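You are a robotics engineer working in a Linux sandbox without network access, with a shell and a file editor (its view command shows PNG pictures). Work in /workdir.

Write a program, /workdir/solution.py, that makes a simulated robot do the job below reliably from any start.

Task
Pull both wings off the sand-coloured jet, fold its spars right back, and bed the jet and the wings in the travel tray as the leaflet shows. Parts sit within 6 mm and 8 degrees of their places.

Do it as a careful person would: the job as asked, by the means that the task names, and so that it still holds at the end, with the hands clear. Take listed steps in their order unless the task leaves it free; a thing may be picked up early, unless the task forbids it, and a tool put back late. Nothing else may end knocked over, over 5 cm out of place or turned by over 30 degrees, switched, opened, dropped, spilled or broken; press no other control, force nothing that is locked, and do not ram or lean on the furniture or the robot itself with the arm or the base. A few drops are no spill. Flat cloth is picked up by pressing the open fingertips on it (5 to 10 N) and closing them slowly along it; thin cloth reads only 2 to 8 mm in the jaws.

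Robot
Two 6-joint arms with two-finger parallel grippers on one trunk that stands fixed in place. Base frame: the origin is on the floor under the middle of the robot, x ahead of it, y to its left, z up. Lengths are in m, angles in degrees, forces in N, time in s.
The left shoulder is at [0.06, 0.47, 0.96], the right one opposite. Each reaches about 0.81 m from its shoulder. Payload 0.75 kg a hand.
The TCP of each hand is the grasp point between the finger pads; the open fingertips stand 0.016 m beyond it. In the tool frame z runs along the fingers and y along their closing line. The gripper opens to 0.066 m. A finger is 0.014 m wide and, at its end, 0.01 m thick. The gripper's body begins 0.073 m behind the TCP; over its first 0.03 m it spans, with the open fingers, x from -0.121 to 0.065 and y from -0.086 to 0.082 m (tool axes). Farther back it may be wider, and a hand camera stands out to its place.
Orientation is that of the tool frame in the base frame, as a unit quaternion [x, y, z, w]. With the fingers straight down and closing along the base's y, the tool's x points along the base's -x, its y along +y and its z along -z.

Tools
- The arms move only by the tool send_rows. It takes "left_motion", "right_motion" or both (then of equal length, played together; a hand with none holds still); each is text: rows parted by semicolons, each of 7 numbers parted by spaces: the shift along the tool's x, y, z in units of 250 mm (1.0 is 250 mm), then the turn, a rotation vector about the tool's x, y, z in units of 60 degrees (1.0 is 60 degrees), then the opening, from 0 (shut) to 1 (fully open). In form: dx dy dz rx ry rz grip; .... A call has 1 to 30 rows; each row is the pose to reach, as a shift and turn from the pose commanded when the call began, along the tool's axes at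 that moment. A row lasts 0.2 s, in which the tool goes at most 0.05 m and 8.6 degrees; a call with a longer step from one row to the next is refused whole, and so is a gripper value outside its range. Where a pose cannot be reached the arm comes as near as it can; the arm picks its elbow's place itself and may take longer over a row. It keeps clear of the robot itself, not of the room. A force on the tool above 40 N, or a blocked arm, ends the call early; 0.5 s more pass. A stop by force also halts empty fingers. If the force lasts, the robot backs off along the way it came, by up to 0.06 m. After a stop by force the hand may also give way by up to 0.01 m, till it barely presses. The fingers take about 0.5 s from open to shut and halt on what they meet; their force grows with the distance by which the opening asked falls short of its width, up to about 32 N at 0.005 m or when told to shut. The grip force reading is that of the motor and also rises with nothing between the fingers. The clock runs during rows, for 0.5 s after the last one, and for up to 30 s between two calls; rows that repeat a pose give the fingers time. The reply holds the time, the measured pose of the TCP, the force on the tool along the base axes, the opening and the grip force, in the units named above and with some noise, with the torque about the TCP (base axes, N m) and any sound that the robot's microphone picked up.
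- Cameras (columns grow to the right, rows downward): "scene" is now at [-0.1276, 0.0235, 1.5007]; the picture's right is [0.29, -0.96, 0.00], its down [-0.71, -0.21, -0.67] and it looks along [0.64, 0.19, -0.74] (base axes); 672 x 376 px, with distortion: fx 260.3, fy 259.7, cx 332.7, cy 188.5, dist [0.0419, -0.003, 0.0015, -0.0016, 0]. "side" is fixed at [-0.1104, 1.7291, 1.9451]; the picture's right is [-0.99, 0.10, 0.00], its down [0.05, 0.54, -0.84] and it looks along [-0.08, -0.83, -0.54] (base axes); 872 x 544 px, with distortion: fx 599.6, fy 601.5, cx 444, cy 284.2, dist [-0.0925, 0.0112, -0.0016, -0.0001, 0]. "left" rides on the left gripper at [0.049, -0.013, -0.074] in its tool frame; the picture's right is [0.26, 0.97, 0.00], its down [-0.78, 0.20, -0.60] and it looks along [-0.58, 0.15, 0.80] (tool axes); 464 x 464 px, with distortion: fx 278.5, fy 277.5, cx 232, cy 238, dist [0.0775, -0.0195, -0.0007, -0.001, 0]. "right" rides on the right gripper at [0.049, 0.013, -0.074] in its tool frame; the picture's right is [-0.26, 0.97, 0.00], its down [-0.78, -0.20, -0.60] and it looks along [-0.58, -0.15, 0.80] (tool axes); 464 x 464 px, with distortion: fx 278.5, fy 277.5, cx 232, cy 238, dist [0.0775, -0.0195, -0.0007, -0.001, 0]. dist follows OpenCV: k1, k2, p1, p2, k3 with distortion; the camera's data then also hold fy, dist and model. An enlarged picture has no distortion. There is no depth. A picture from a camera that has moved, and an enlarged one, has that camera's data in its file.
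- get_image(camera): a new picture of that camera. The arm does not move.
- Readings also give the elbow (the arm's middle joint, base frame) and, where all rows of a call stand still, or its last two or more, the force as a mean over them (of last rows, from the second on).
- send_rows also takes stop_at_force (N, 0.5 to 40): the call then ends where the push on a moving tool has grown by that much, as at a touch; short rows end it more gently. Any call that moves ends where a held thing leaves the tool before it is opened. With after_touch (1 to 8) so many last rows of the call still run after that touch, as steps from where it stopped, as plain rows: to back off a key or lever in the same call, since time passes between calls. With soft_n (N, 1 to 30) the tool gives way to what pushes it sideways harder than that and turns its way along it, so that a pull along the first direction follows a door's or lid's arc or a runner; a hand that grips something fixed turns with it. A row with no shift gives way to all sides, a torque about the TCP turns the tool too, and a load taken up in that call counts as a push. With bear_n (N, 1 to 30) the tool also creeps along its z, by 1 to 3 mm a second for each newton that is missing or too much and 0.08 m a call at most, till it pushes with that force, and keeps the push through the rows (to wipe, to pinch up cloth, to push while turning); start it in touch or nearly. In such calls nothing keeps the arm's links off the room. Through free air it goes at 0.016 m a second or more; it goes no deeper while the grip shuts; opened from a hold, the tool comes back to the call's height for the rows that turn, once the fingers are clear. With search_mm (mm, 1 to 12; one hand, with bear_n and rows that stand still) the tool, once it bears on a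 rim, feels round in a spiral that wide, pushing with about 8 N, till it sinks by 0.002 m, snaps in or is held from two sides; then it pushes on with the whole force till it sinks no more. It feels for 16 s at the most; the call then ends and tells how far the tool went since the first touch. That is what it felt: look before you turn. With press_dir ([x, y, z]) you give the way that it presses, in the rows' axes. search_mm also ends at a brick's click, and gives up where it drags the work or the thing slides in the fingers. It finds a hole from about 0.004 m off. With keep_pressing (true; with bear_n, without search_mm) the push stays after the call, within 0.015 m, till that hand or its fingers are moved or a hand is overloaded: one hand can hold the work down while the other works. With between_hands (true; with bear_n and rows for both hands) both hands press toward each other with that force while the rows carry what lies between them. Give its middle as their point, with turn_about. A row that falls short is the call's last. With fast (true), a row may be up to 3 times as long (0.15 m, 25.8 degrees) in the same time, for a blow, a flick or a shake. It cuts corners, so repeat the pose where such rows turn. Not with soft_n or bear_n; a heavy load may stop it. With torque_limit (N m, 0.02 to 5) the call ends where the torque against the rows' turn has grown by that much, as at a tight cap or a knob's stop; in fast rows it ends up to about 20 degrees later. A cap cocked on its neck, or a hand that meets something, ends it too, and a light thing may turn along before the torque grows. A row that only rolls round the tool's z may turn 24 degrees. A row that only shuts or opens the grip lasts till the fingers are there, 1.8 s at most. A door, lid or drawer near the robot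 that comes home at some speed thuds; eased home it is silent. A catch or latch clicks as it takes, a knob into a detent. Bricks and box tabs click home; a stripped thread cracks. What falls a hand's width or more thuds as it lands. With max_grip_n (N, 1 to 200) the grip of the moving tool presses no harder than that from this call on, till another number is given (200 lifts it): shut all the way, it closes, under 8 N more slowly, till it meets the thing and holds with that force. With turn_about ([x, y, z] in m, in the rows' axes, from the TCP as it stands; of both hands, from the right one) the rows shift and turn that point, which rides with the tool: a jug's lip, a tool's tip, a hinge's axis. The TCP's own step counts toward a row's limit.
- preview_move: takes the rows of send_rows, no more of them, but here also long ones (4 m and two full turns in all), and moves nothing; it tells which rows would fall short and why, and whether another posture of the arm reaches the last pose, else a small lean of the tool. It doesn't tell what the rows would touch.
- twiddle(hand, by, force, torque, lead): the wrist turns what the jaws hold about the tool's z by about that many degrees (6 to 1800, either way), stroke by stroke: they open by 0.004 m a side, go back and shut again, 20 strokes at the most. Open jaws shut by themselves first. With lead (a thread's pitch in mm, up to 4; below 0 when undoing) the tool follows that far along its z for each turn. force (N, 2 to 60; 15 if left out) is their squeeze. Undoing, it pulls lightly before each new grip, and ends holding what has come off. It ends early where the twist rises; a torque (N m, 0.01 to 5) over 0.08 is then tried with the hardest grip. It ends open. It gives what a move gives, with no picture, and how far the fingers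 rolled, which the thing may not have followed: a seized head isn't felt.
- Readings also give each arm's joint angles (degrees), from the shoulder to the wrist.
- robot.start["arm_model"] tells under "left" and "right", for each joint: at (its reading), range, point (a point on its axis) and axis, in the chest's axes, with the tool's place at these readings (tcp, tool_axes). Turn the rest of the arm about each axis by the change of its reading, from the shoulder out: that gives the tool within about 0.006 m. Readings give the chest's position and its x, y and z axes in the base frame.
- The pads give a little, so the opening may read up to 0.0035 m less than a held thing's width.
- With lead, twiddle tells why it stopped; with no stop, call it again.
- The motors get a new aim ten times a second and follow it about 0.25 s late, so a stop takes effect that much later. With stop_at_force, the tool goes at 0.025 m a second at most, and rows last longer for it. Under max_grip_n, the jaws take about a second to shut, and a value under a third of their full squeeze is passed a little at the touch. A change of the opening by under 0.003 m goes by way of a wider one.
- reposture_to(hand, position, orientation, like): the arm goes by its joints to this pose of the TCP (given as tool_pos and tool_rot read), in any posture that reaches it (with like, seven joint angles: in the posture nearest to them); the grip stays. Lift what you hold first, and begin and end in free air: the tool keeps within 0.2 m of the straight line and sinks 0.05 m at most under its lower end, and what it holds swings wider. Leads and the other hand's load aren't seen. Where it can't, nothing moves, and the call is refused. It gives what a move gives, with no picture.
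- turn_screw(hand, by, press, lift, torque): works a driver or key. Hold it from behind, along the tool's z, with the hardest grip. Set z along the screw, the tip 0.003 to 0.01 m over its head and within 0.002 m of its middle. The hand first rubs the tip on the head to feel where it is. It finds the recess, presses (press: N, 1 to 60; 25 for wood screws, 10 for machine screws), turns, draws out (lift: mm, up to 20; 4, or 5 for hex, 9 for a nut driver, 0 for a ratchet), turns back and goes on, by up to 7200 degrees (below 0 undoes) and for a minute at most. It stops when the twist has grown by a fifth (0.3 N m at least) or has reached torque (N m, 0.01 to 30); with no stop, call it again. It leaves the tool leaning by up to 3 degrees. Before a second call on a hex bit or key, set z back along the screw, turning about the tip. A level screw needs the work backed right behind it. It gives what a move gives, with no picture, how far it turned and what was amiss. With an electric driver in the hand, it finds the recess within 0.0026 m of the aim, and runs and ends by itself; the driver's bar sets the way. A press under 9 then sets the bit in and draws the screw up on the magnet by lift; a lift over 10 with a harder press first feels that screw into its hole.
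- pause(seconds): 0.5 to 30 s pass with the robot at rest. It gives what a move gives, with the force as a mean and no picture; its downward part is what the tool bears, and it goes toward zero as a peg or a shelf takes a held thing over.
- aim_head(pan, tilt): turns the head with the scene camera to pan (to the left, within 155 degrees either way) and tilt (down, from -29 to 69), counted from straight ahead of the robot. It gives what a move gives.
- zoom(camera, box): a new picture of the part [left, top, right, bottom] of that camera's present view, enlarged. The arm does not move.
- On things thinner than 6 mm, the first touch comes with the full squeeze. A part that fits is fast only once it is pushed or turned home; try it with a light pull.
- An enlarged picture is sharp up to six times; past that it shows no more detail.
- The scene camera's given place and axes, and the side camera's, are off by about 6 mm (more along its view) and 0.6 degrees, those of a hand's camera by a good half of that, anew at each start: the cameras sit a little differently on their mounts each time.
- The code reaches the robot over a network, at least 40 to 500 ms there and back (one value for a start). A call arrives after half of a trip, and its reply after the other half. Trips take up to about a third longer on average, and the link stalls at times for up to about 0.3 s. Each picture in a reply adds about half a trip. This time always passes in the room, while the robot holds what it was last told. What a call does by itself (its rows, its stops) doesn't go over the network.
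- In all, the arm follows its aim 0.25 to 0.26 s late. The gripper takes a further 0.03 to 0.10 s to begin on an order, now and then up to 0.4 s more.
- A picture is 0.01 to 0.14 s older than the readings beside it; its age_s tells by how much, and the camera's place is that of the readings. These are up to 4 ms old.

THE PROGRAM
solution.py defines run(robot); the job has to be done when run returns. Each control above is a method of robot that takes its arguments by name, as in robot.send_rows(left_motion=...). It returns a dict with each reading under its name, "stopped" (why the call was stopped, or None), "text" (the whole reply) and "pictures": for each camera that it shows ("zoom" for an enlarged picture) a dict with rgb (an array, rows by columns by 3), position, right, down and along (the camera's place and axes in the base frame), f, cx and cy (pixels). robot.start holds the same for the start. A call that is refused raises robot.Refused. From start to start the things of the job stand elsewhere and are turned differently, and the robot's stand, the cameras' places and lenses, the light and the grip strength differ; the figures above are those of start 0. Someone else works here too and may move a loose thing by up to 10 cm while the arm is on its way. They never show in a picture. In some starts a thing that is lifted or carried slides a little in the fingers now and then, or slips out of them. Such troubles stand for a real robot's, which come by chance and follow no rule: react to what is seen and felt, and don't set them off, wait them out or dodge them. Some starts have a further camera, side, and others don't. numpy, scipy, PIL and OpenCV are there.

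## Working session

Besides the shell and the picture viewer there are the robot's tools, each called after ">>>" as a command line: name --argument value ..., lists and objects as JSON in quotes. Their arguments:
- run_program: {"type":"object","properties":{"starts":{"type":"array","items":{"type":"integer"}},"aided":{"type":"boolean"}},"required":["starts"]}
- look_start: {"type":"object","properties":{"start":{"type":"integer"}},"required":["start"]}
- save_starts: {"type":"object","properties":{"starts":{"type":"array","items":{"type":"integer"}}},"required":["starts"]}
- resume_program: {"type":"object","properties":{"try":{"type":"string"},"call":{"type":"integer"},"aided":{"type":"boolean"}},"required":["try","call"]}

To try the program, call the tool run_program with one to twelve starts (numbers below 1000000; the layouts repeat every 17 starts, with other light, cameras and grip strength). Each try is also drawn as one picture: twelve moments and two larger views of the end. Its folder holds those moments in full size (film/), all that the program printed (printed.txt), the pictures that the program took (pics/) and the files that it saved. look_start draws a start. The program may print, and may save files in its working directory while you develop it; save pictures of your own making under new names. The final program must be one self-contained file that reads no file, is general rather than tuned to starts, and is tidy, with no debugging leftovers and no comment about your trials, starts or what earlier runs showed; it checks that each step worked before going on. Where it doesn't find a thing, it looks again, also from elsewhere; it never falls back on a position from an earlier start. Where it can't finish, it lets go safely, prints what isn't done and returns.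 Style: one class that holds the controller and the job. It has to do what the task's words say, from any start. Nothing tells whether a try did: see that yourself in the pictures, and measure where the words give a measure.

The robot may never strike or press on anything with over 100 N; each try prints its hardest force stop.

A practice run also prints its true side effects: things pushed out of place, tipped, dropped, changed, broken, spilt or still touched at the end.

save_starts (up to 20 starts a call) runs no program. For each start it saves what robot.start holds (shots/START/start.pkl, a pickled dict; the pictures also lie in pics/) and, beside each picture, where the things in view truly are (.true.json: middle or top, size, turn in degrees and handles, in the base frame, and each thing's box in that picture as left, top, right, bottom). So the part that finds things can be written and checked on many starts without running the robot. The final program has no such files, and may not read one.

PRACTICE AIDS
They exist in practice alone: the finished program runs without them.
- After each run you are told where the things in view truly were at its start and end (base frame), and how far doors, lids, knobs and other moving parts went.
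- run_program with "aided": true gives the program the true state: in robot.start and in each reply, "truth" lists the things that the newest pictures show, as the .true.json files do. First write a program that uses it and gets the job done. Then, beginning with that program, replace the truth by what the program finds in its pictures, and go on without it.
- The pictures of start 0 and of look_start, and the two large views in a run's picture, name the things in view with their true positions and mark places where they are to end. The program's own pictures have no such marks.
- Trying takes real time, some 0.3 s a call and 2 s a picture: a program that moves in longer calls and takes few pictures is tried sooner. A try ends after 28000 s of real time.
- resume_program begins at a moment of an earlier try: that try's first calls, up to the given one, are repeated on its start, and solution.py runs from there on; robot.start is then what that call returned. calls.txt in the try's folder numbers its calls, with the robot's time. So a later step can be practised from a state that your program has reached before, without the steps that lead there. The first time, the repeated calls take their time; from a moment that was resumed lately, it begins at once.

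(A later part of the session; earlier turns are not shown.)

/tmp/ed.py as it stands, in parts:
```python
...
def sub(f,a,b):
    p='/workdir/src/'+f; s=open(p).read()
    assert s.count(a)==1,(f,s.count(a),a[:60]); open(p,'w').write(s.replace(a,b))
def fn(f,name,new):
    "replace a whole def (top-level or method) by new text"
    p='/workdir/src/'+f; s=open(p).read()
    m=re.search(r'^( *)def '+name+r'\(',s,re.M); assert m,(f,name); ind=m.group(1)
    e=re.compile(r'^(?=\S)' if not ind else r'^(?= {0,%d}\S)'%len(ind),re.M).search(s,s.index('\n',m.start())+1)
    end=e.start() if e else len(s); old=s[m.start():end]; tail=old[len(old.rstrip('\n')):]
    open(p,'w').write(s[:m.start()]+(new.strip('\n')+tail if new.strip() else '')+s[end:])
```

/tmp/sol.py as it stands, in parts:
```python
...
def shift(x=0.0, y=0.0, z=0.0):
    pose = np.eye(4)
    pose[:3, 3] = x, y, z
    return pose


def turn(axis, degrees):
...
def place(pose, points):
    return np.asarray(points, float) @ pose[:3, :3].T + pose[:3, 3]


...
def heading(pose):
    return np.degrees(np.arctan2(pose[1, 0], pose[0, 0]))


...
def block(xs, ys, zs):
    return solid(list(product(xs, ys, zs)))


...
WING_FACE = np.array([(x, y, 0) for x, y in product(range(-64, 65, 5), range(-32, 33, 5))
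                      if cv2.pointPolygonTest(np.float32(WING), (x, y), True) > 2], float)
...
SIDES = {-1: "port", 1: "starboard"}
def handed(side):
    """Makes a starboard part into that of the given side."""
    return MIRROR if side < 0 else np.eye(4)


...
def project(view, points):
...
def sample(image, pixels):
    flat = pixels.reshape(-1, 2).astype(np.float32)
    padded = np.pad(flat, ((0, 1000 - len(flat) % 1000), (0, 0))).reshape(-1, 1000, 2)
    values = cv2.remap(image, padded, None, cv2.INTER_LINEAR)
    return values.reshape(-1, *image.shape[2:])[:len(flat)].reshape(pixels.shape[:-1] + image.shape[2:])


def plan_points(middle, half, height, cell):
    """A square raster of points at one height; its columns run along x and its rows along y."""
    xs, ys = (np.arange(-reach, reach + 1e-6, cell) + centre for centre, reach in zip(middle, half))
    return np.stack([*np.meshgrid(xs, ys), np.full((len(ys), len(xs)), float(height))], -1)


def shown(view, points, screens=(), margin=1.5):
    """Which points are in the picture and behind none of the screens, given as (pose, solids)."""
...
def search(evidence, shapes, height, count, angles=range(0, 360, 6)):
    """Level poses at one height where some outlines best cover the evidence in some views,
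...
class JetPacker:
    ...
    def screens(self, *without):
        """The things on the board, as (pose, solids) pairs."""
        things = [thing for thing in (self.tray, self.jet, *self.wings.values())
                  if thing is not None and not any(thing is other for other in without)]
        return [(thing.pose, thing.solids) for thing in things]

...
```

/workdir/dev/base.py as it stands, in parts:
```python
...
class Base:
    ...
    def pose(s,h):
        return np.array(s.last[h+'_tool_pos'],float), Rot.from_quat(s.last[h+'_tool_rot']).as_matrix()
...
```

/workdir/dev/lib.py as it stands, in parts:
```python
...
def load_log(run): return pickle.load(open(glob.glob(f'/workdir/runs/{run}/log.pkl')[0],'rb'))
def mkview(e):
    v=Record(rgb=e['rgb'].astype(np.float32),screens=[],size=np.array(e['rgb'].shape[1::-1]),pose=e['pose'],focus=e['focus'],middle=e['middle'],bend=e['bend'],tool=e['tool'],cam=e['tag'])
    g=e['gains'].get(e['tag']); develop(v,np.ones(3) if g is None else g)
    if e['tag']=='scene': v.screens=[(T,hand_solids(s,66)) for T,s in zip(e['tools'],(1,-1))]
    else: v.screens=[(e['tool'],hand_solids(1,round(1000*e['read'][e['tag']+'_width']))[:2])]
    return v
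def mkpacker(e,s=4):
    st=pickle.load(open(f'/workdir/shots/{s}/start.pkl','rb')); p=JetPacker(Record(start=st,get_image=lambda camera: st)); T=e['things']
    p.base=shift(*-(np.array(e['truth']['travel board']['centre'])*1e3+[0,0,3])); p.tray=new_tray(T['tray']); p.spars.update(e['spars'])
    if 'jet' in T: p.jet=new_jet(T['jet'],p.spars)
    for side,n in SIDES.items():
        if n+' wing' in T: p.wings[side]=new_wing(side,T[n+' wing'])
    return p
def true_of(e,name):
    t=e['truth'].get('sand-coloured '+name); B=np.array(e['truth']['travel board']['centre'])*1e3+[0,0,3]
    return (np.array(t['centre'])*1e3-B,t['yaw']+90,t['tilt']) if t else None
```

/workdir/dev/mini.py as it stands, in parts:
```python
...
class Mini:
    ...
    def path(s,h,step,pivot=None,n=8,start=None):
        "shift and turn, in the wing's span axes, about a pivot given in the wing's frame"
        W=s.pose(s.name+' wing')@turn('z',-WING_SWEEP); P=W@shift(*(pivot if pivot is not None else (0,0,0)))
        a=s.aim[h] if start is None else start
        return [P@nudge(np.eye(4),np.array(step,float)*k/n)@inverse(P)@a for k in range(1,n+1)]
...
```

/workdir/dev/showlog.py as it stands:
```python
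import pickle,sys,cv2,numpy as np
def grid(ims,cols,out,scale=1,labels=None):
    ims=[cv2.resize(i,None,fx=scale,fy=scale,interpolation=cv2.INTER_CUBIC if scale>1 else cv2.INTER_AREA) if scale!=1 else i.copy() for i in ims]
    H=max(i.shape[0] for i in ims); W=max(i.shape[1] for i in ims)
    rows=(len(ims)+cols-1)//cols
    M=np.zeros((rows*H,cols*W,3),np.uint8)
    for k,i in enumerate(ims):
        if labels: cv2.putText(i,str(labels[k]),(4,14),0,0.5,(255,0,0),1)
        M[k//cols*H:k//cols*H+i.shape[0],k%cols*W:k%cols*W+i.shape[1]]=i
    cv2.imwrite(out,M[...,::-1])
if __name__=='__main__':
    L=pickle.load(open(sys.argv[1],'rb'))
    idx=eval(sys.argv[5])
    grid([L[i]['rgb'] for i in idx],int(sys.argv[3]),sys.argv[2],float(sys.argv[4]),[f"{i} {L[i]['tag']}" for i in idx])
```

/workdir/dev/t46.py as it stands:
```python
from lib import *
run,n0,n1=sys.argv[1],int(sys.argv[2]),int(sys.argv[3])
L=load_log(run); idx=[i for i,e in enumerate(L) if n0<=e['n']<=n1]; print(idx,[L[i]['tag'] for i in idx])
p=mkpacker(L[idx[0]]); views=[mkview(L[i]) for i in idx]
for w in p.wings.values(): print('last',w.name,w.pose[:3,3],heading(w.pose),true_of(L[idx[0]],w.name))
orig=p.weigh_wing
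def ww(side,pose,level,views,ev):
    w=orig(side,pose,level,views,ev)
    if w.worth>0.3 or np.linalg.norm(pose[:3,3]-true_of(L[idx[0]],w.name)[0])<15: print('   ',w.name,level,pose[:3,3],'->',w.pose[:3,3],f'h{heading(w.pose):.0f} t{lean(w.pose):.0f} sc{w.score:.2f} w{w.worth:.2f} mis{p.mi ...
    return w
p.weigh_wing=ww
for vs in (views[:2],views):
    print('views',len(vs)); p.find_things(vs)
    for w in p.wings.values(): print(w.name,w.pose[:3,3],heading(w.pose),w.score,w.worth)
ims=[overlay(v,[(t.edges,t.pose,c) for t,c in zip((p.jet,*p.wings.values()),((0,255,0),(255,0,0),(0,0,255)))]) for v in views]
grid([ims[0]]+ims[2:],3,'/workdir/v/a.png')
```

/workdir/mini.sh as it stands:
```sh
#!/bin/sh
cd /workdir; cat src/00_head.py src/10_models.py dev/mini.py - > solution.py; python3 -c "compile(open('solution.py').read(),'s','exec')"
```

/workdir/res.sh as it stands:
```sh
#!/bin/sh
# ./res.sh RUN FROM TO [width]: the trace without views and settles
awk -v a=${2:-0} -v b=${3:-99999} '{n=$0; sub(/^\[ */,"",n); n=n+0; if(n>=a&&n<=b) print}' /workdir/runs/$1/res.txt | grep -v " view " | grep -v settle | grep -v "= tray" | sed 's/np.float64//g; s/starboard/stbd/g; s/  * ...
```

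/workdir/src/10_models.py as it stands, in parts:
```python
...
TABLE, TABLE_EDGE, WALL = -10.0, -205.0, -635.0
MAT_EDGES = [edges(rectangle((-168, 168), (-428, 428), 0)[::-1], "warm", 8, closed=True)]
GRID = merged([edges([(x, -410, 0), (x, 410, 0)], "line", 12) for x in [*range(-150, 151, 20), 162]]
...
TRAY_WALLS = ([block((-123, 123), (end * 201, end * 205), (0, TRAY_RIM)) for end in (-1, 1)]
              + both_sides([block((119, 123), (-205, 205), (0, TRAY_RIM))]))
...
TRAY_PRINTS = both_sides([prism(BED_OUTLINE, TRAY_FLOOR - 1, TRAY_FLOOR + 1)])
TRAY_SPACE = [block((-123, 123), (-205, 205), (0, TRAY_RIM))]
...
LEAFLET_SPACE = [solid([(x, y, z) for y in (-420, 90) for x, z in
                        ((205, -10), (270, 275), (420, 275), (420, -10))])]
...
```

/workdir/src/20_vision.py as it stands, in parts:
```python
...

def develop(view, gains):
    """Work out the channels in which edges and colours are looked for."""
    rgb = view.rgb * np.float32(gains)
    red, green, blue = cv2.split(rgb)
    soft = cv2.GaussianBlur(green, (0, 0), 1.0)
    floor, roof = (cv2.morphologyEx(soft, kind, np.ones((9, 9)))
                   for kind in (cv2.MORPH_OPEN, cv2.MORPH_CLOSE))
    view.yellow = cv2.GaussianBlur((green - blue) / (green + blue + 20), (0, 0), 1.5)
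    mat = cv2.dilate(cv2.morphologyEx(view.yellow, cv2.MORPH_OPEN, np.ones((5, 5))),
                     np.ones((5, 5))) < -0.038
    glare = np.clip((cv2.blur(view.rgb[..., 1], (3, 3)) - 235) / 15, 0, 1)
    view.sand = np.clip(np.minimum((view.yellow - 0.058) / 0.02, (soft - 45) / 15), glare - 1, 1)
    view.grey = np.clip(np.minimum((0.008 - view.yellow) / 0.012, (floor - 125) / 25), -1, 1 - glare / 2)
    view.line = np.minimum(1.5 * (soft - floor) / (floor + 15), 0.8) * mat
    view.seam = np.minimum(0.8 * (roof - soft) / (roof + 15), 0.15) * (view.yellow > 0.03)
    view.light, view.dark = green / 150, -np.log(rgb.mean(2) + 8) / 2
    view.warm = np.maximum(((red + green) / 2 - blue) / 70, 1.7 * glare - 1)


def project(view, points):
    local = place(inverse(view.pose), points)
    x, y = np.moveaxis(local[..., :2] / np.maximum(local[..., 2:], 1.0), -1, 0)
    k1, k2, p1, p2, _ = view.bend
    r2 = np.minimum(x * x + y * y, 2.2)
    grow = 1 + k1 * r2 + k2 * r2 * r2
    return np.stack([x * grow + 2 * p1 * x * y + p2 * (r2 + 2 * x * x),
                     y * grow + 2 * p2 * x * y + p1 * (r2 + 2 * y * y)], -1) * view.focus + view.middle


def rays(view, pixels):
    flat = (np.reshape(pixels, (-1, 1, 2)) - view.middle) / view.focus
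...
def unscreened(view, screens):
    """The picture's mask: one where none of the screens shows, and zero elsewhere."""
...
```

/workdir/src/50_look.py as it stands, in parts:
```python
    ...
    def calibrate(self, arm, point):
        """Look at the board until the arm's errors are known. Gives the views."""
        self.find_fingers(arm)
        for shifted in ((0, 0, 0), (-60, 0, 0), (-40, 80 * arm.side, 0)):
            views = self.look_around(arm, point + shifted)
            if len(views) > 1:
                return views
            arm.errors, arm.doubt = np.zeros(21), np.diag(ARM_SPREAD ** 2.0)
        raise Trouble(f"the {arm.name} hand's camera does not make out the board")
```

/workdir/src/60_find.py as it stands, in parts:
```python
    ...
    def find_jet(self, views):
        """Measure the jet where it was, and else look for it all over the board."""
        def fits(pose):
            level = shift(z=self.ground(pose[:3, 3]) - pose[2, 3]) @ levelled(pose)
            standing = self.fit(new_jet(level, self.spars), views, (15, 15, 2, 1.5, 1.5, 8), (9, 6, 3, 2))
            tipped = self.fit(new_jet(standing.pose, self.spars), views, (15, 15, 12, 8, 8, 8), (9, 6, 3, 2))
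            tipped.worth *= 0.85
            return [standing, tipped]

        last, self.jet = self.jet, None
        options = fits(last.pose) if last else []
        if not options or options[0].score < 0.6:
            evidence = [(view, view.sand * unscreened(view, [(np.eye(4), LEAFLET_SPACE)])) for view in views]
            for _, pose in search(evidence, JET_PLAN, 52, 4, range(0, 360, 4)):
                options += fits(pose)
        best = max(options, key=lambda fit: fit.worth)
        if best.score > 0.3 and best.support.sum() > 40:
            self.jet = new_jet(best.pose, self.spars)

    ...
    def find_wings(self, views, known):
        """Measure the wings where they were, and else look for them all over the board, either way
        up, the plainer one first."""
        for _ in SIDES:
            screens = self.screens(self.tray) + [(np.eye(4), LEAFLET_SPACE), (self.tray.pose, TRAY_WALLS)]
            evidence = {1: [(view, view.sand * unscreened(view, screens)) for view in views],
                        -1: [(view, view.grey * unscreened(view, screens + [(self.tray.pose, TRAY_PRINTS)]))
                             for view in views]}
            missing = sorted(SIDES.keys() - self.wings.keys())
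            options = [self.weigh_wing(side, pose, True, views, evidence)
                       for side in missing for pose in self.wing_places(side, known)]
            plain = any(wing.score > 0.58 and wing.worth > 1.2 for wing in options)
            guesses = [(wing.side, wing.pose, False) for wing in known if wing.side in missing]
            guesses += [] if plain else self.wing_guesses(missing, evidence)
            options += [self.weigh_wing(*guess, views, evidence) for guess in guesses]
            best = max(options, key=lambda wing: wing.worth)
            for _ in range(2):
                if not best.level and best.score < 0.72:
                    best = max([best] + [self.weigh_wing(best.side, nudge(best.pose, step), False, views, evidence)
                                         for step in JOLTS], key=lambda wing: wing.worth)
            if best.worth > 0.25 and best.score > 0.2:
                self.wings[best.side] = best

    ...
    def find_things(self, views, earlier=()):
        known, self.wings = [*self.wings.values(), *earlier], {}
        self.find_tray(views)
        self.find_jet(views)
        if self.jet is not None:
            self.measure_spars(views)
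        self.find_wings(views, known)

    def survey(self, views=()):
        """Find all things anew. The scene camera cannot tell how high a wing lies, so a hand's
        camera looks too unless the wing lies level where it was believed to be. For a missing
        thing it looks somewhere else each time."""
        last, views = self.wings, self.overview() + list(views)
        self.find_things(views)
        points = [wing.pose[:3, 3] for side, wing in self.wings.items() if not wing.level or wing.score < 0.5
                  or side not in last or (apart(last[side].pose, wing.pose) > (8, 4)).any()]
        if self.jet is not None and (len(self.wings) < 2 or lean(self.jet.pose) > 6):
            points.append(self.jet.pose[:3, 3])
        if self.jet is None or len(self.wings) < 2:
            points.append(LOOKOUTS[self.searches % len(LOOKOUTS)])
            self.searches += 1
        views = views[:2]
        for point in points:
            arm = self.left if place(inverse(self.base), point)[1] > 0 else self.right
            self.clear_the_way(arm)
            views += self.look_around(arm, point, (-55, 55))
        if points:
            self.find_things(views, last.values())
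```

View /workdir/v/a.png

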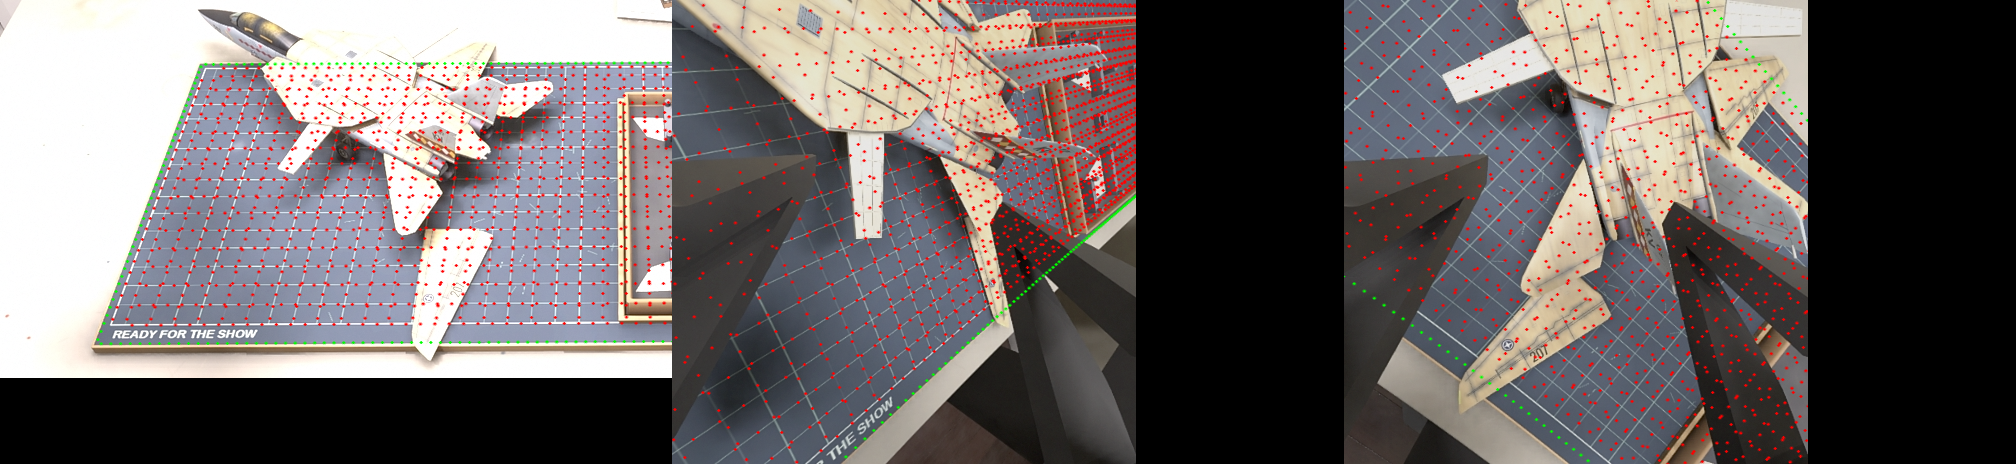

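```bash
cd /workdir/dev; sed -i 's/grid(\[ims\[0\]\]+ims\[2:\],3/grid(([ims[0]]+ims[2:])[:int((sys.argv+[6])[4])],3/' t46.py; python3 t46.py 047_start49 78 97 | cut -c1-140 | grep -v "^    starb" | tail -22; python3 - <<'E'
from lib import *
out=[]
for f in sorted(glob.glob('/workdir/runs/04[57]*/log.pkl')):
    g=pickle.load(open(f,'rb'))[-1]['gains']; out.append(f.split('start')[1][:2]+':'+'/'.join(f'{g[c][1]:.2f}' for c in ('scene','left','right')))
print(*out)
E
```

```text
    port wing False [-103.91  145.27   49.26] -> [-104.62  144.19   52.67] h17 t2 sc0.92 w1.43 mis0.2
    port wing False [196.  148.    2.5] -> [193.5  149.52   5.32] h163 t3 sc0.44 w1.08 mis0.4
    port wing True [196.  148.    2.5] -> [194.49 149.57   2.53] h163 t0 sc0.39 w1.09 mis0.1
    port wing True [196.  148.   -7.5] -> [203.85 149.82  -7.48] h163 t0 sc0.32 w0.59 mis10.0
    port wing False [192.  164.    2.5] -> [194.59 165.24   5.66] h-7 t4 sc0.18 w0.34 mis0.6
    port wing True [192.  164.    2.5] -> [196.04 166.78   2.51] h-6 t0 sc0.20 w0.43 mis0.0
    port wing False [200.  144.    2.5] -> [200.07 144.12   3.37] h179 t4 sc0.23 w0.45 mis1.8
    port wing True [200.  144.    2.5] -> [198.86 143.66   2.5 ] h179 t0 sc0.23 w0.52 mis0.0
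    port wing False [148. 144.  48.] -> [150.13 147.69  43.69] h163 t5 sc0.45 w1.09 mis-1.2
    port wing False [144. 148.  48.] -> [144.54 149.48  49.6 ] h156 t3 sc0.26 w0.56 mis-2.0
    port wing False [144. 160.  48.] -> [146.39 161.32  49.95] h-8 t4 sc0.20 w0.34 mis0.4
    port wing False [-103.91  145.27   49.26] -> [-104.62  144.19   52.67] h17 t2 sc0.92 w1.43 mis0.2
    port wing False [-64.  148.    2.5] -> [-72.86 146.46  10.73] h20 t11 sc0.94 w0.89 mis1.0
    port wing True [-64.  148.    2.5] -> [-70.17 144.84   2.51] h18 t0 sc0.85 w0.92 mis0.0
    port wing False [-80. 148.  25.] -> [-88.01 145.4   30.98] h18 t6 sc0.92 w0.82 mis7.9
    port wing False [-96. 148.  48.] -> [-101.93  144.31   49.05] h17 t2 sc0.92 w1.43 mis-0.5
starboard wing [146.61 165.09  47.45] 6.70866843170554 0.8044695348073124 1.934544915728341
port wing [-104.62  144.19   52.67] 16.63982194533593 0.9249499743026546 1.4324489249632264
views 6
    port wing False [-104.62  144.19   52.67] -> [-102.48  144.38   49.86] h17 t2 sc0.74 w0.16 mis-1.2
    port wing False [-104.62  144.19   52.67] -> [-102.48  144.38   49.86] h17 t2 sc0.74 w0.16 mis-1.2
starboard wing [147.09 165.16  47.08] 6.705003844407119 0.7143743700033618 3.664647208370845Traceback (most recent call last):
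  File "<stdin>", line 4, in <module>
  File "<stdin>", line 4, in <genexpr>
TypeError: 'NoneType' object is not subscriptable
```

View /workdir/v/a.png

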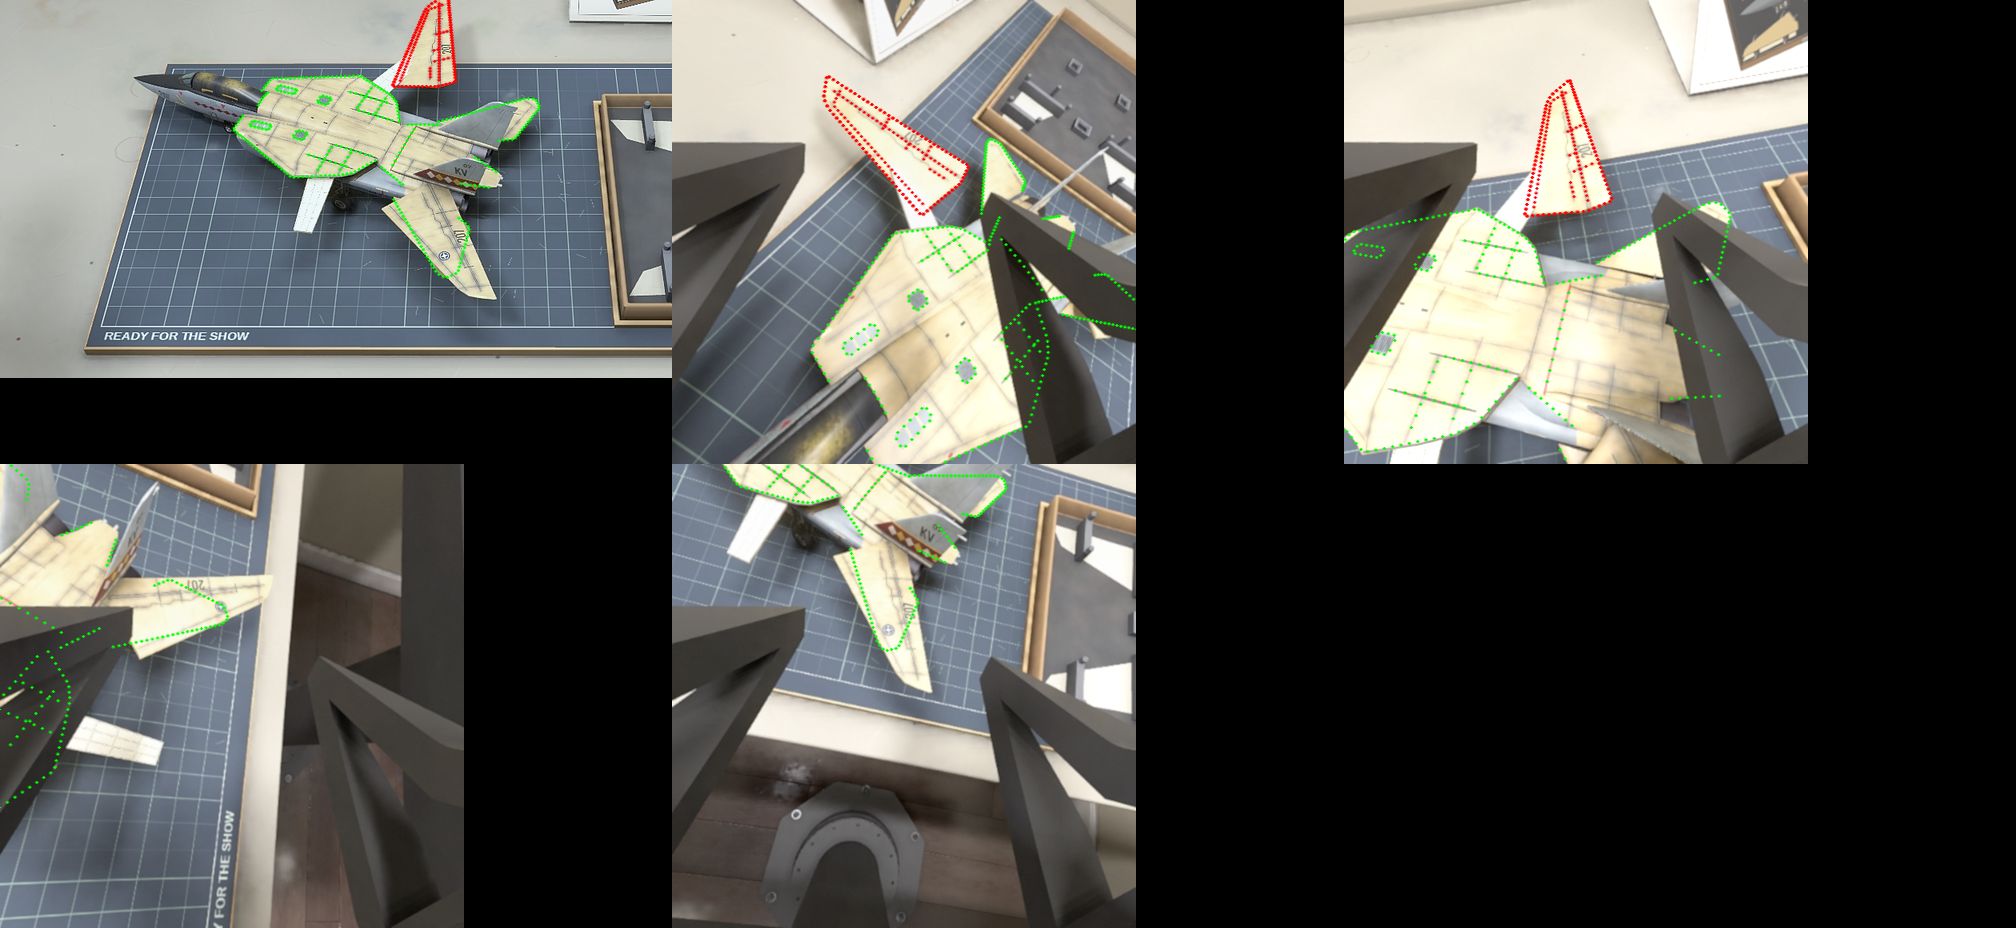

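```bash
cd /workdir/dev; cat > t58.py <<'E'
from lib import *
D={k:[] for k in('sand','under','table','print')}; G=[]
for f in sorted(glob.glob('/workdir/runs/04[357]*/log.pkl')):
    L=pickle.load(open(f,'rb')); g=L[-1]['gains']; s=int(f.split('start')[1].split('/')[0])
    G.append(f'{s}:'+'/'.join(f'{g[c][1]:.2f}' if g.get(c) is not None else '-' for c in ('scene','left','right')))
    for e in L[3:60:2]:
        if e['gains'].get(e['tag']) is None or 'tray' not in e['things']: continue
        v=mkview(e); p=mkpacker(e); raw=cv2.blur(v.rgb,(3,3))
        def add(k,pts,scr):
            pts=pts[shown(v,pts,scr,4)]
            if len(pts)>20:
                px=project(v,pts[::len(pts)//20]); D[k].append(np.c_[sample(raw,px),sample(v.yellow,px),np.full(len(px),s),np.full(len(px),e['gains'][e['tag']][1])])
        if e['tag']=='scene' and min(T[2,3] for T in e['tools'])<270: continue
        for side,n in SIDES.items():
            w=p.wings.get(side); t=true_of(e,n+' wing')
            if w is not None and t and np.linalg.norm(w.pose[:3,3]-t[0])<3: add('sand' if w.pose[2,2]>0 else 'under',place(w.pose@handed(side),WING_FACE*(0.9,0.7,1)-(0,3,0)),p.screens(w))
        if s==48 and e['tag']=='scene':
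            t=true_of(e,'port wing'); add('sand',place(shift(*t[0])@turn('z',t[1])@handed(-1),WING_FACE*(0.9,0.7,1)-(0,3,0)),[])
        pts=plan_points((0,0),(200,520),-10,12).reshape(-1,3); pts=pts[((pts[:,0]>185)|(np.abs(pts[:,1])>445))&(pts[:,0]>-190)]
        add('table',pts,p.screens()+[(np.eye(4),[block((-168,168),(-428,428),(-10,0))])])
print(*G); D={k:np.vstack(v) for k,v in D.items() if v}; pickle.dump(D,open('/tmp/col.pkl','wb'))
for k,A in D.items():
    print(k)
    for a,b in zip((60,120,160,190,210,220,230,240,245,250),(120,160,190,210,220,230,240,245,250,256)):
        m=(A[:,1]>=a)&(A[:,1]<b)
        if m.sum()>10: print(f'  g {a}-{b} n{m.sum()} yellow',np.percentile(A[m,3],(5,25,50,75,95)).round(3).tolist(),'rgb',np.median(A[m,:3],0).round())
E
python3 t58.py
```

```text
12:1.06/1.25/1.02 15:1.10/0.89/1.05 17:1.01/0.91/1.12 7:0.92/1.26/0.92 18:1.05/0.64/0.98 19:1.05/0.90/1.05 23:1.11/1.22/1.16 24:0.99/1.19/0.94 25:1.06/1.14/1.08 27:1.04/0.80/1.01 28:1.03/1.26/0.98 30:1.06/1.39/1.09 32:1.02/1.04/0.85 34:1.56/0.95/0.78 39:1.00/1.04/1.30 43:1.09/0.88/1.17 37:1.04/1.04/0.91 38:1.06/1.02/0.92 41:0.94/1.13/1.04 46:1.01/0.79/0.96 48:0.63/1.05/- 49:1.04/0.86/0.83 50:1.32/1.14/1.12 51:1.12/1.10/1.16 66:0.97/0.90/0.93 68:1.59/1.00/0.99 83:0.88/0.94/0.80 85:1.01/1.10/0.81
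sand
  g 60-120 n528 yellow [0.024, 0.063, 0.087, 0.123, 0.161] rgb [111. 101.  82.]
  g 120-160 n1561 yellow [0.025, 0.063, 0.084, 0.11, 0.137] rgb [157. 144. 118.]
  g 160-190 n1856 yellow [0.045, 0.075, 0.093, 0.112, 0.128] rgb [195. 177. 143.]
  g 190-210 n1701 yellow [0.056, 0.085, 0.103, 0.116, 0.129] rgb [220. 200. 160.]
  g 210-220 n640 yellow [0.052, 0.081, 0.104, 0.119, 0.128] rgb [233. 214. 171.]
  g 220-230 n466 yellow [0.047, 0.072, 0.091, 0.112, 0.126] rgb [240. 225. 184.]
  g 230-240 n387 yellow [0.039, 0.066, 0.084, 0.1, 0.117] rgb [248. 235. 193.]
  g 240-245 n178 yellow [0.027, 0.053, 0.073, 0.092, 0.111] rgb [251. 242. 204.]
  g 245-250 n191 yellow [0.016, 0.042, 0.07, 0.09, 0.107] rgb [253. 248. 213.]
  g 250-256 n624 yellow [-0.004, 0.018, 0.047, 0.068, 0.093] rgb [255. 255. 226.]
under
  g 60-120 n51 yellow [-0.016, -0.012, -0.002, 0.099, 0.155] rgb [86. 82. 75.]
  g 120-160 n56 yellow [-0.026, -0.024, -0.021, -0.018, -0.009] rgb [136. 141. 146.]
  g 160-190 n62 yellow [-0.027, -0.022, -0.019, -0.017, -0.015] rgb [181. 178. 172.]
  g 190-210 n217 yellow [-0.032, -0.027, -0.02, -0.018, -0.017] rgb [189. 201. 208.]
  g 210-220 n106 yellow [-0.025, -0.024, -0.023, -0.022, -0.021] rgb [209. 217. 222.]
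  g 220-230 n12 yellow [-0.023, -0.022, -0.022, -0.021, -0.019] rgb [213. 221. 225.]
table
  g 60-120 n331 yellow [0.016, 0.021, 0.028, 0.033, 0.049] rgb [105. 101.  92.]
  g 120-160 n1255 yellow [0.023, 0.035, 0.039, 0.043, 0.061] rgb [157. 152. 139.]
  g 160-190 n2212 yellow [0.027, 0.033, 0.036, 0.04, 0.044] rgb [184. 176. 161.]
  g 190-210 n1084 yellow [0.021, 0.03, 0.033, 0.036, 0.042] rgb [206. 199. 185.]
  g 210-220 n344 yellow [0.021, 0.029, 0.032, 0.034, 0.038] rgb [220. 215. 202.]
  g 220-230 n238 yellow [0.014, 0.02, 0.023, 0.028, 0.095] rgb [232. 225. 211.]
  g 230-240 n189 yellow [0.01, 0.024, 0.03, 0.031, 0.037] rgb [244. 235. 218.]
  g 240-245 n97 yellow [0.029, 0.03, 0.032, 0.033, 0.034] rgb [253. 242. 221.]
  g 245-250 n36 yellow [0.022, 0.027, 0.032, 0.034, 0.039] rgb [254. 247. 234.]
  g 250-256 n213 yellow [0.001, 0.001, 0.021, 0.029, 0.038] rgb [255. 255. 247.]
```

```bash
cd /workdir; python3 - <<'E'
import sys; sys.path.insert(0,'dev')
from ed import *
fn('20_vision.py','develop','''
def develop(view, gains):
    """Work out the channels in which edges and colours are looked for."""
    rgb = view.rgb * np.float32(gains)
    red, green, blue = cv2.split(rgb)
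    soft = cv2.GaussianBlur(green, (0, 0), 1.0)
    floor, roof = (cv2.morphologyEx(soft, kind, np.ones((9, 9)))
                   for kind in (cv2.MORPH_OPEN, cv2.MORPH_CLOSE))
    view.yellow = cv2.GaussianBlur((green - blue) / (green + blue + 20), (0, 0), 1.5)
    mat = cv2.dilate(cv2.morphologyEx(view.yellow, cv2.MORPH_OPEN, np.ones((5, 5))),
                     np.ones((5, 5))) < -0.038
    view.glare = np.clip((cv2.blur(view.rgb[..., 1], (3, 3)) - 235) / 15, 0, 1)
    view.line = np.minimum(1.5 * (soft - floor) / (floor + 15), 0.8) * mat
    view.seam = np.minimum(0.8 * (roof - soft) / (roof + 15), 0.15) * (view.yellow > 0.03)
    view.light, view.dark, view.floor = green / 150, -np.log(rgb.mean(2) + 8) / 2, floor
    view.warm = np.maximum(((red + green) / 2 - blue) / 70, 1.7 * view.glare - 1)


def coloured(view, face, tray, screens):
    """How much each pixel in front of none of the screens looks like the sand-coloured top
    (face 1) or the grey underside. Against the dark mat, washed-out colour counts as well."""
    mat = (1 - unscreened(view, [(np.eye(4), MAT_SPACE)])) * unscreened(view, [(tray, TRAY_SPACE)])
    if face > 0:
        likeness = np.minimum((view.yellow - 0.058 + 0.028 * mat) / 0.02, (view.floor - 42) / 15)
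        likeness = np.clip(likeness, view.glare * (1 + mat / 2) - 1, 1)
    else:
        likeness = np.minimum((0.008 - view.yellow) / 0.012, (view.floor - 125) / 25)
        likeness = np.clip(likeness, -1, 1) * (1 - view.glare) + view.glare * mat / 2
    return likeness * unscreened(view, [*screens, (np.eye(4), LEAFLET_SPACE)])
''')
sub('10_models.py','MAT_EDGES = [','MAT_SPACE = [block((-160, 160), (-420, 420), (-1, 0))]\nMAT_EDGES = [')
sub('60_find.py','''evidence = [(view, view.sand * unscreened(view, [(np.eye(4), LEAFLET_SPACE)])) for view in views]''',
'''evidence = [(view, coloured(view, 1, self.tray.pose, [])) for view in views]''')
sub('60_find.py','''            screens = self.screens(self.tray) + [(np.eye(4), LEAFLET_SPACE), (self.tray.pose, TRAY_WALLS)]
            evidence = {1: [(view, view.sand * unscreened(view, screens)) for view in views],
                        -1: [(view, view.grey * unscreened(view, screens + [(self.tray.pose, TRAY_PRINTS)]))
                             for view in views]}
''','''            tray, others = self.tray.pose, self.screens(self.tray)
            evidence = {face: [(view, coloured(view, face, tray, others + [(tray, mask)])) for view in views]
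                        for face, mask in ((1, TRAY_WALLS), (-1, TRAY_WALLS + TRAY_PRINTS))}
''')
sub('60_find.py','''        if self.jet is not None and (len(self.wings) < 2''','''        points += [last[side].pose[:3, 3] for side in last.keys() - self.wings.keys()]
        if self.jet is not None and (len(self.wings) < 2''')
sub('50_look.py','(-40, 80 * arm.side, 0)','(-40, -200 * arm.side, 0)')
E
cd dev; cat > t59.py <<'E'
from lib import *
L=load_log('047_start48'); p=mkpacker(L[3]); views=[mkview(L[i]) for i in (3,4)]; p.find_things(views)
print(p.jet and (p.jet.pose[:3,3],heading(p.jet.pose)),true_of(L[4],'jet'),p.spars)
for s,w in p.wings.items(): print(w.name,w.pose[:3,3],heading(w.pose),w.pose[2,2],w.score,w.worth,true_of(L[4],w.name))
E
python3 t59.py;  python3 t46.py 047_start49 78 97 | cut -c1-140 | tail -2
(OMP_NUM_THREADS=1 python3 t52.py 047_start49 047_start37 047_start66 047_start83 045_start34 045_start24 043_start12 045_start39 045_start19 045_start18 047_start38 047_start46 > /tmp/r1.txt 2>&1 &) ; (OMP_NUM_THREADS=1 python3 t52.py 045_start32 043_start7 045_start27 045_start30 045_start23 045_start28 045_start25 045_start43 047_start51 047_start68 047_start50 047_start41 > /tmp/r2.txt 2>&1 &)
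```

```text
None (array([108., 272.,  50.]), -33.0, 0) {-1: 0.0, 1: 0.0}
port wing [100.66 214.46   2.5 ] 54.29671359750435 0.9999999736805127 0.2510038103665063 0.3683188253921045 (array([-112.,  156.,    3.]), -21.0, 0)
starboard wing [-111.92  156.62    2.59] 159.3225734154292 -0.9999851668103072 0.8595568702873834 1.2587051338041038 (array([151., 159.,  20.]), -7.0, 24)
starboard wing [147.09 165.16  47.08] 6.705003844407119 0.7143743700033618 4.329367087998072
port wing [-102.42  144.41   49.67] 16.968016028940266 0.7400510969127719 3.3398010456661185
```

```bash
cd /workdir; cat > top.sh <<'E'
#!/bin/sh
# top.sh RUN : the steps and troubles of a run
grep -E "^\[ *[0-9]+ +[0-9]+s\] [A-Z_]+ |!!|HALT" runs/$1/res.txt | grep -v "SURVEY\|halted" | sed 's/  */ /g; s/starboard/stbd/g; s/; the commanded pose.*//; s/stopped in row//; s/ [0-9]*s\]/]/; s/hand out of reach, approached as far as the arm can/OOR/' | cut -c1-${2:-110} | tr '\n' ' '; echo
E
chmod +x top.sh; for s in 51 68 85 66 83; do echo "== $s"; ./top.sh 047_start$s 95 | sed 's/FOLD.*//'; done
```

```text
== 51
[ 48] PRY stbd wing [ 48] !! NoWay the hands cannot both get at the jet [ 48] WORK_LOOSE stbd wing [ 48] !! NoWay the hands cannot both get at the jet [ 48] BRING_JET_BETWEEN stbd wing [ 94] PRY stbd wing [157] 
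== 68
[ 48] PRY stbd wing [ 48] !! NoWay the hands cannot both get at the jet [ 48] WORK_LOOSE stbd wing [ 48] !! NoWay the hands cannot both get at the jet [ 48] BRING_JET_BETWEEN stbd wing [ 94] PRY stbd wing [111] HALT left ['left OOR: row 1 (row 1: the arm would meet the other arm; short by 0.005 m an [147] WORK_LOOSE stbd wing [173] HALT right [' 10 (right hand): the arm was blocked [204] TAKE_OFF stbd wing [204] !! NoWay no way was found to move the stbd wing [204] PRY stbd wing [221] HALT left ['left OOR: row 3 (row 3: the arm would meet the other arm; short by 0.006 m an [242] TAKE_OFF stbd wing [242] !! NoWay no way was found to move the stbd wing [242] WORK_LOOSE stbd wing [242] !! NoWay the hands cannot both get at the jet [242] BRING_JET_BETWEEN stbd wing [256] HALT left [' 9 (left hand): the held thing left the tool [286] TAKE_OFF stbd wing [303] !! Trouble the stbd wing sits tight [326] TAKE_OFF stbd wing [341] !! Trouble the stbd wing sits tight [364] WORK_LOOSE stbd wing [364] !! NoWay the hands cannot both get at the jet [364] TAKE_OFF stbd wing [364] !! NoWay no way was found to move the stbd wing [364] PRY stbd wing [385] HALT left ['left OOR: row 1 (row 1: joint 2 at its end (1 is at the shoulder); short by 0 [407] WORK_LOOSE stbd wing [407] !! NoWay the hands cannot both get at the jet [407] TAKE_OFF stbd wing [407] !! NoWay no way was found to move the stbd wing [407] BRING_JET_BETWEEN stbd wing [440] WORK_LOOSE stbd wing [478] HALT right [' 5 (right hand): the arm was blocked [499] TAKE_OFF stbd wing [499] !! NoWay no way was found to move the stbd wing [499] WORK_LOOSE stbd wing [499] !! NoWay the hands cannot both get at the jet [499] PRY stbd wing [549] BRING_JET_NEARER stbd wing [583] DRAG stbd wing [601] TAKE_OFF stbd wing [615] HALT left [' 13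 (left hand): the held thing left the tool [630] TAKE_OFF stbd wing [645] HALT left [' 1 (left hand): the held thing left the tool [659] BRING_JET_NEARER stbd wing [693] DRAG stbd wing [711] 
== 85
[ 46] PRY stbd wing [ 46] !! NoWay the hands cannot both get at the jet [ 46] WORK_LOOSE stbd wing [ 46] !! NoWay the hands cannot both get at the jet [ 46] BRING_JET_BETWEEN stbd wing [ 92] PRY stbd wing [111] HALT left ['left OOR: row 3 (row 3: the arm would meet the other arm; short by 0.007 m an [147] WORK_LOOSE stbd wing [183] !! Trouble the stbd wing slipped out of the fingers [219] TAKE_OFF stbd wing [234] !! Trouble the stbd wing sits tight [265] TAKE_OFF stbd wing [281] !! Trouble the stbd wing sits tight [310] PRY stbd wing [329] HALT left ['left OOR: row 1 (row 1: the arm would meet the other arm; short by 0.008 m an [366] WORK_LOOSE stbd wing [394] HALT right [' 6 (right hand): the arm was blocked [417] BRING_JET_BETWEEN stbd wing [449] TAKE_OFF stbd wing [462] !! Trouble the stbd wing sits tight [479] TAKE_OFF stbd wing [492] !! Trouble the stbd wing sits tight [509] PRY stbd wing [553] BRING_JET_NEARER stbd wing [590] DRAG stbd wing [594] !! Trouble the stbd wing is not where it should be [608] 
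== 66
[ 55] TAKE_OFF port wing [ 76] !! Trouble the port wing sits tight [100] PRY stbd wing [100] !! NoWay the hands cannot both get at the jet [100] WORK_LOOSE stbd wing [100] !! NoWay the hands cannot both get at the jet [100] BRING_JET_BETWEEN stbd wing [112] !! Trouble the jet is not where it should be [132] PRY stbd wing [132] !! NoWay the hands cannot both get at the jet [132] WORK_LOOSE stbd wing [132] !! NoWay the hands cannot both get at the jet [132] TAKE_OFF stbd wing [132] !! NoWay no way was found to move the stbd wing [132] BRING_JET_BETWEEN stbd wing [178] PRY stbd wing [223] TAKE_OFF stbd wing [230] !! Trouble the fingers missed the stbd wing [244] 
== 83
[ 55] TAKE_OFF port wing [ 70] !! Trouble the port wing sits tight [ 93] PRY port wing [ 93] !! NoWay the port wing is not on a spar [ 93] PRY stbd wing [ 93] !! NoWay the hands cannot both get at the jet [ 93] WORK_LOOSE port wing [156] PRY stbd wing [156] !! NoWay the hands cannot both get at the jet [156] WORK_LOOSE stbd wing [156] !! NoWay the hands cannot both get at the jet [156] BRING_JET_BETWEEN stbd wing [195] PRY stbd wing [233] TAKE_OFF stbd wing [243] HALT left [' 1 (left hand): the held thing left the tool [244] !! Trouble the fingers missed the stbd wing [274] TAKE_OFF stbd wing [284] !! Trouble the fingers missed the stbd wing [317] 
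```

```bash
cd /workdir; for s in 50 41; do n=$(grep -m1 "HALT right.*blocked" runs/047_start$s/res.txt | sed 's/^\[ *\([0-9]*\).*/\1/'); echo "== $s $n"; grep -v " view \| = " runs/047_start$s/res.txt | grep -B7 -m1 "HALT right.*blocked" | sed 's/  */ /g; s/starboard/stbd/g' | cut -c1-150; done; n=$(grep -m1 "HALT right.*left the tool" runs/047_start41/res.txt | sed 's/^\[ *\([0-9]*\).*/\1/'); ./res.sh 047_start41 $((n-14)) $((n+3)) 140; python3 - <<'E'
import re,glob,numpy as np
rows=[]
for f in glob.glob('/workdir/runs/04[357]*/res.txt'):
    held=False
    for l in open(f):
        if 'SET_JET_DOWN' in l or 'HOLD_JET' in l: held='SET' in l
        if 'RELEASE' in l or 'SURVEY' in l: held=False
        g=re.search(r'follow ([\d.]+) n(\d+) .* jet .*err \[(.*?)\]',l)
        if g and held: rows.append((int(g[2]),float(g[1]),np.linalg.norm(np.array(g[3].split(),float))))
A=np.array(rows)
for a,b in zip((0,25,35,45,60,80,120),(25,35,45,60,80,120,999)):
    m=(A[:,0]>=a)&(A[:,0]<b)
    if m.any(): print(a,b,m.sum(),np.percentile(A[m,2],(50,90,100)).round(1))
E
```

```text
== 50 144
[137 347s] settle [-18.7 77.5 60. ] x1 miss [ 0.3 -0.2 0.3 -0.1 0. 0.1] F[ 2.2 1.3 -0.1]
[138 348s] jaws 0.0 -> 2.6 gf 20.9 tool [-18.5 77.2 59.2] F[4.7 3.4 0.6]
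[138 348s] SET_JET_DOWN right .
[138 348s] LIFT right 20
[140 351s] follow 0.88 n50 step[-0.5 -5.1 3.1 -1.1 0.6 0.3] jet [ 9.9 219.8 2.9] h0.5 t1.3 | err [-0.3 -0.3 -0.1] dh0.5 tt1
[143 353s] follow 0.94 n300 step[-5.4 -4. 0.4 -1.3 1. -0.5] jet [ 4.5 215.8 3.3] h-0.0 t3.0 | err [ 0.2 -0.2 -0.7] dh-0.0 tt3
 STOPPED 144 send_rows stopped in row 5 (right hand): the arm was blocked; the commanded pose is now the measured one
[144 356s] HALT right ['stopped in row 5 (right hand): the arm was blocked; the commanded pose is now the measured one'] [-6.1 -5.6 2.1]
== 41 88
[ 81 236s] settle [-56.1 116. 59.4] x4 miss [ 0.2 0.8 1.6 0.2 -0.2 0.2] F[-0.3 0.9 0.9]
[ 82 238s] jaws 0.0 -> 1.9 gf 33.0 tool [-55. 116.5 61.2] F[0.2 0.5 0.4]
[ 82 238s] SET_JET_DOWN right .
[ 82 238s] LIFT right 20
[ 84 240s] follow 0.78 n47 step[-5.4 4. 13.3 5.2 -0.8 1.9] jet [ 0.1 257.3 13.2] h-10.9 t5.5 | err [-0.6 -0.4 -3.1] dh0.1 tt7
[ 87 243s] follow 0.93 n280 step[ 4.1 -1.2 26.8 -4.6 0. -1.8] jet [ 4.2 256.1 40. ] h-12.6 t1.2 | err [-0.6 -0.6 -0.1] dh0.4 tt1
 STOPPED 88 send_rows stopped in row 5 (right hand): the arm was blocked; the commanded pose is now the measured one
[ 88 245s] HALT right ['stopped in row 5 (right hand): the arm was blocked; the commanded pose is now the measured one'] [-4. -6.6 -1.8]
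[222 506s] follow 0.92 n125 step[2.6 1.3 6.8 -0.1 -2.9 0.1] stbd wing [-79.2 72.3 93.8] h6.0 t90.3 | err [2.8 3.3 3.8] dh96.0 tt90
[226 512s] follow 0.93 n113 step[-0. -0. 0.9 0.5 -0.1 1.3] stbd wing [-79.2 72.2 94.6] h16.4 t90.8 | err [2.8 3.2 4.6] dh106.4 tt89
[230 518s] follow 0.94 n114 step[-0.1 0. 0.5 0.3 -0.1 0.7] stbd wing [-79.3 72.3 95.1] h21.4 t91.0 | err [1.7 3.3 4.1] dh111.4 tt89
[232 521s] HALT right ['stopped in row 3 (left hand): the held thing left the tool; the commanded pose is now the measured one'] [-0.6 -1.1 
[232 521s] !! Trouble the right arm halted: stopped in row 3 (left hand): the held thing left the tool; the commanded pose is now the measur
[232 521s] RECOVER
[232 521s] RELEASE left
[233 522s] jaws 30.6 -> 30.1 gf 0.1 tool [-91.4 82.2 76.1] F[0.8 0. -0.9]
[235 527s] RELEASE right
0 25 22 [3.3 6.4 9.3]
25 35 58 [ 3.3 10.2 13.4]
35 45 22 [ 4.5  7.7 26.2]
45 60 18 [2.6 4.  6.4]
60 80 5 [1.3 3.7 5. ]
80 120 8 [1.6 2.5 2.6]
120 999 164 [1.9 2.8 6.6]
```

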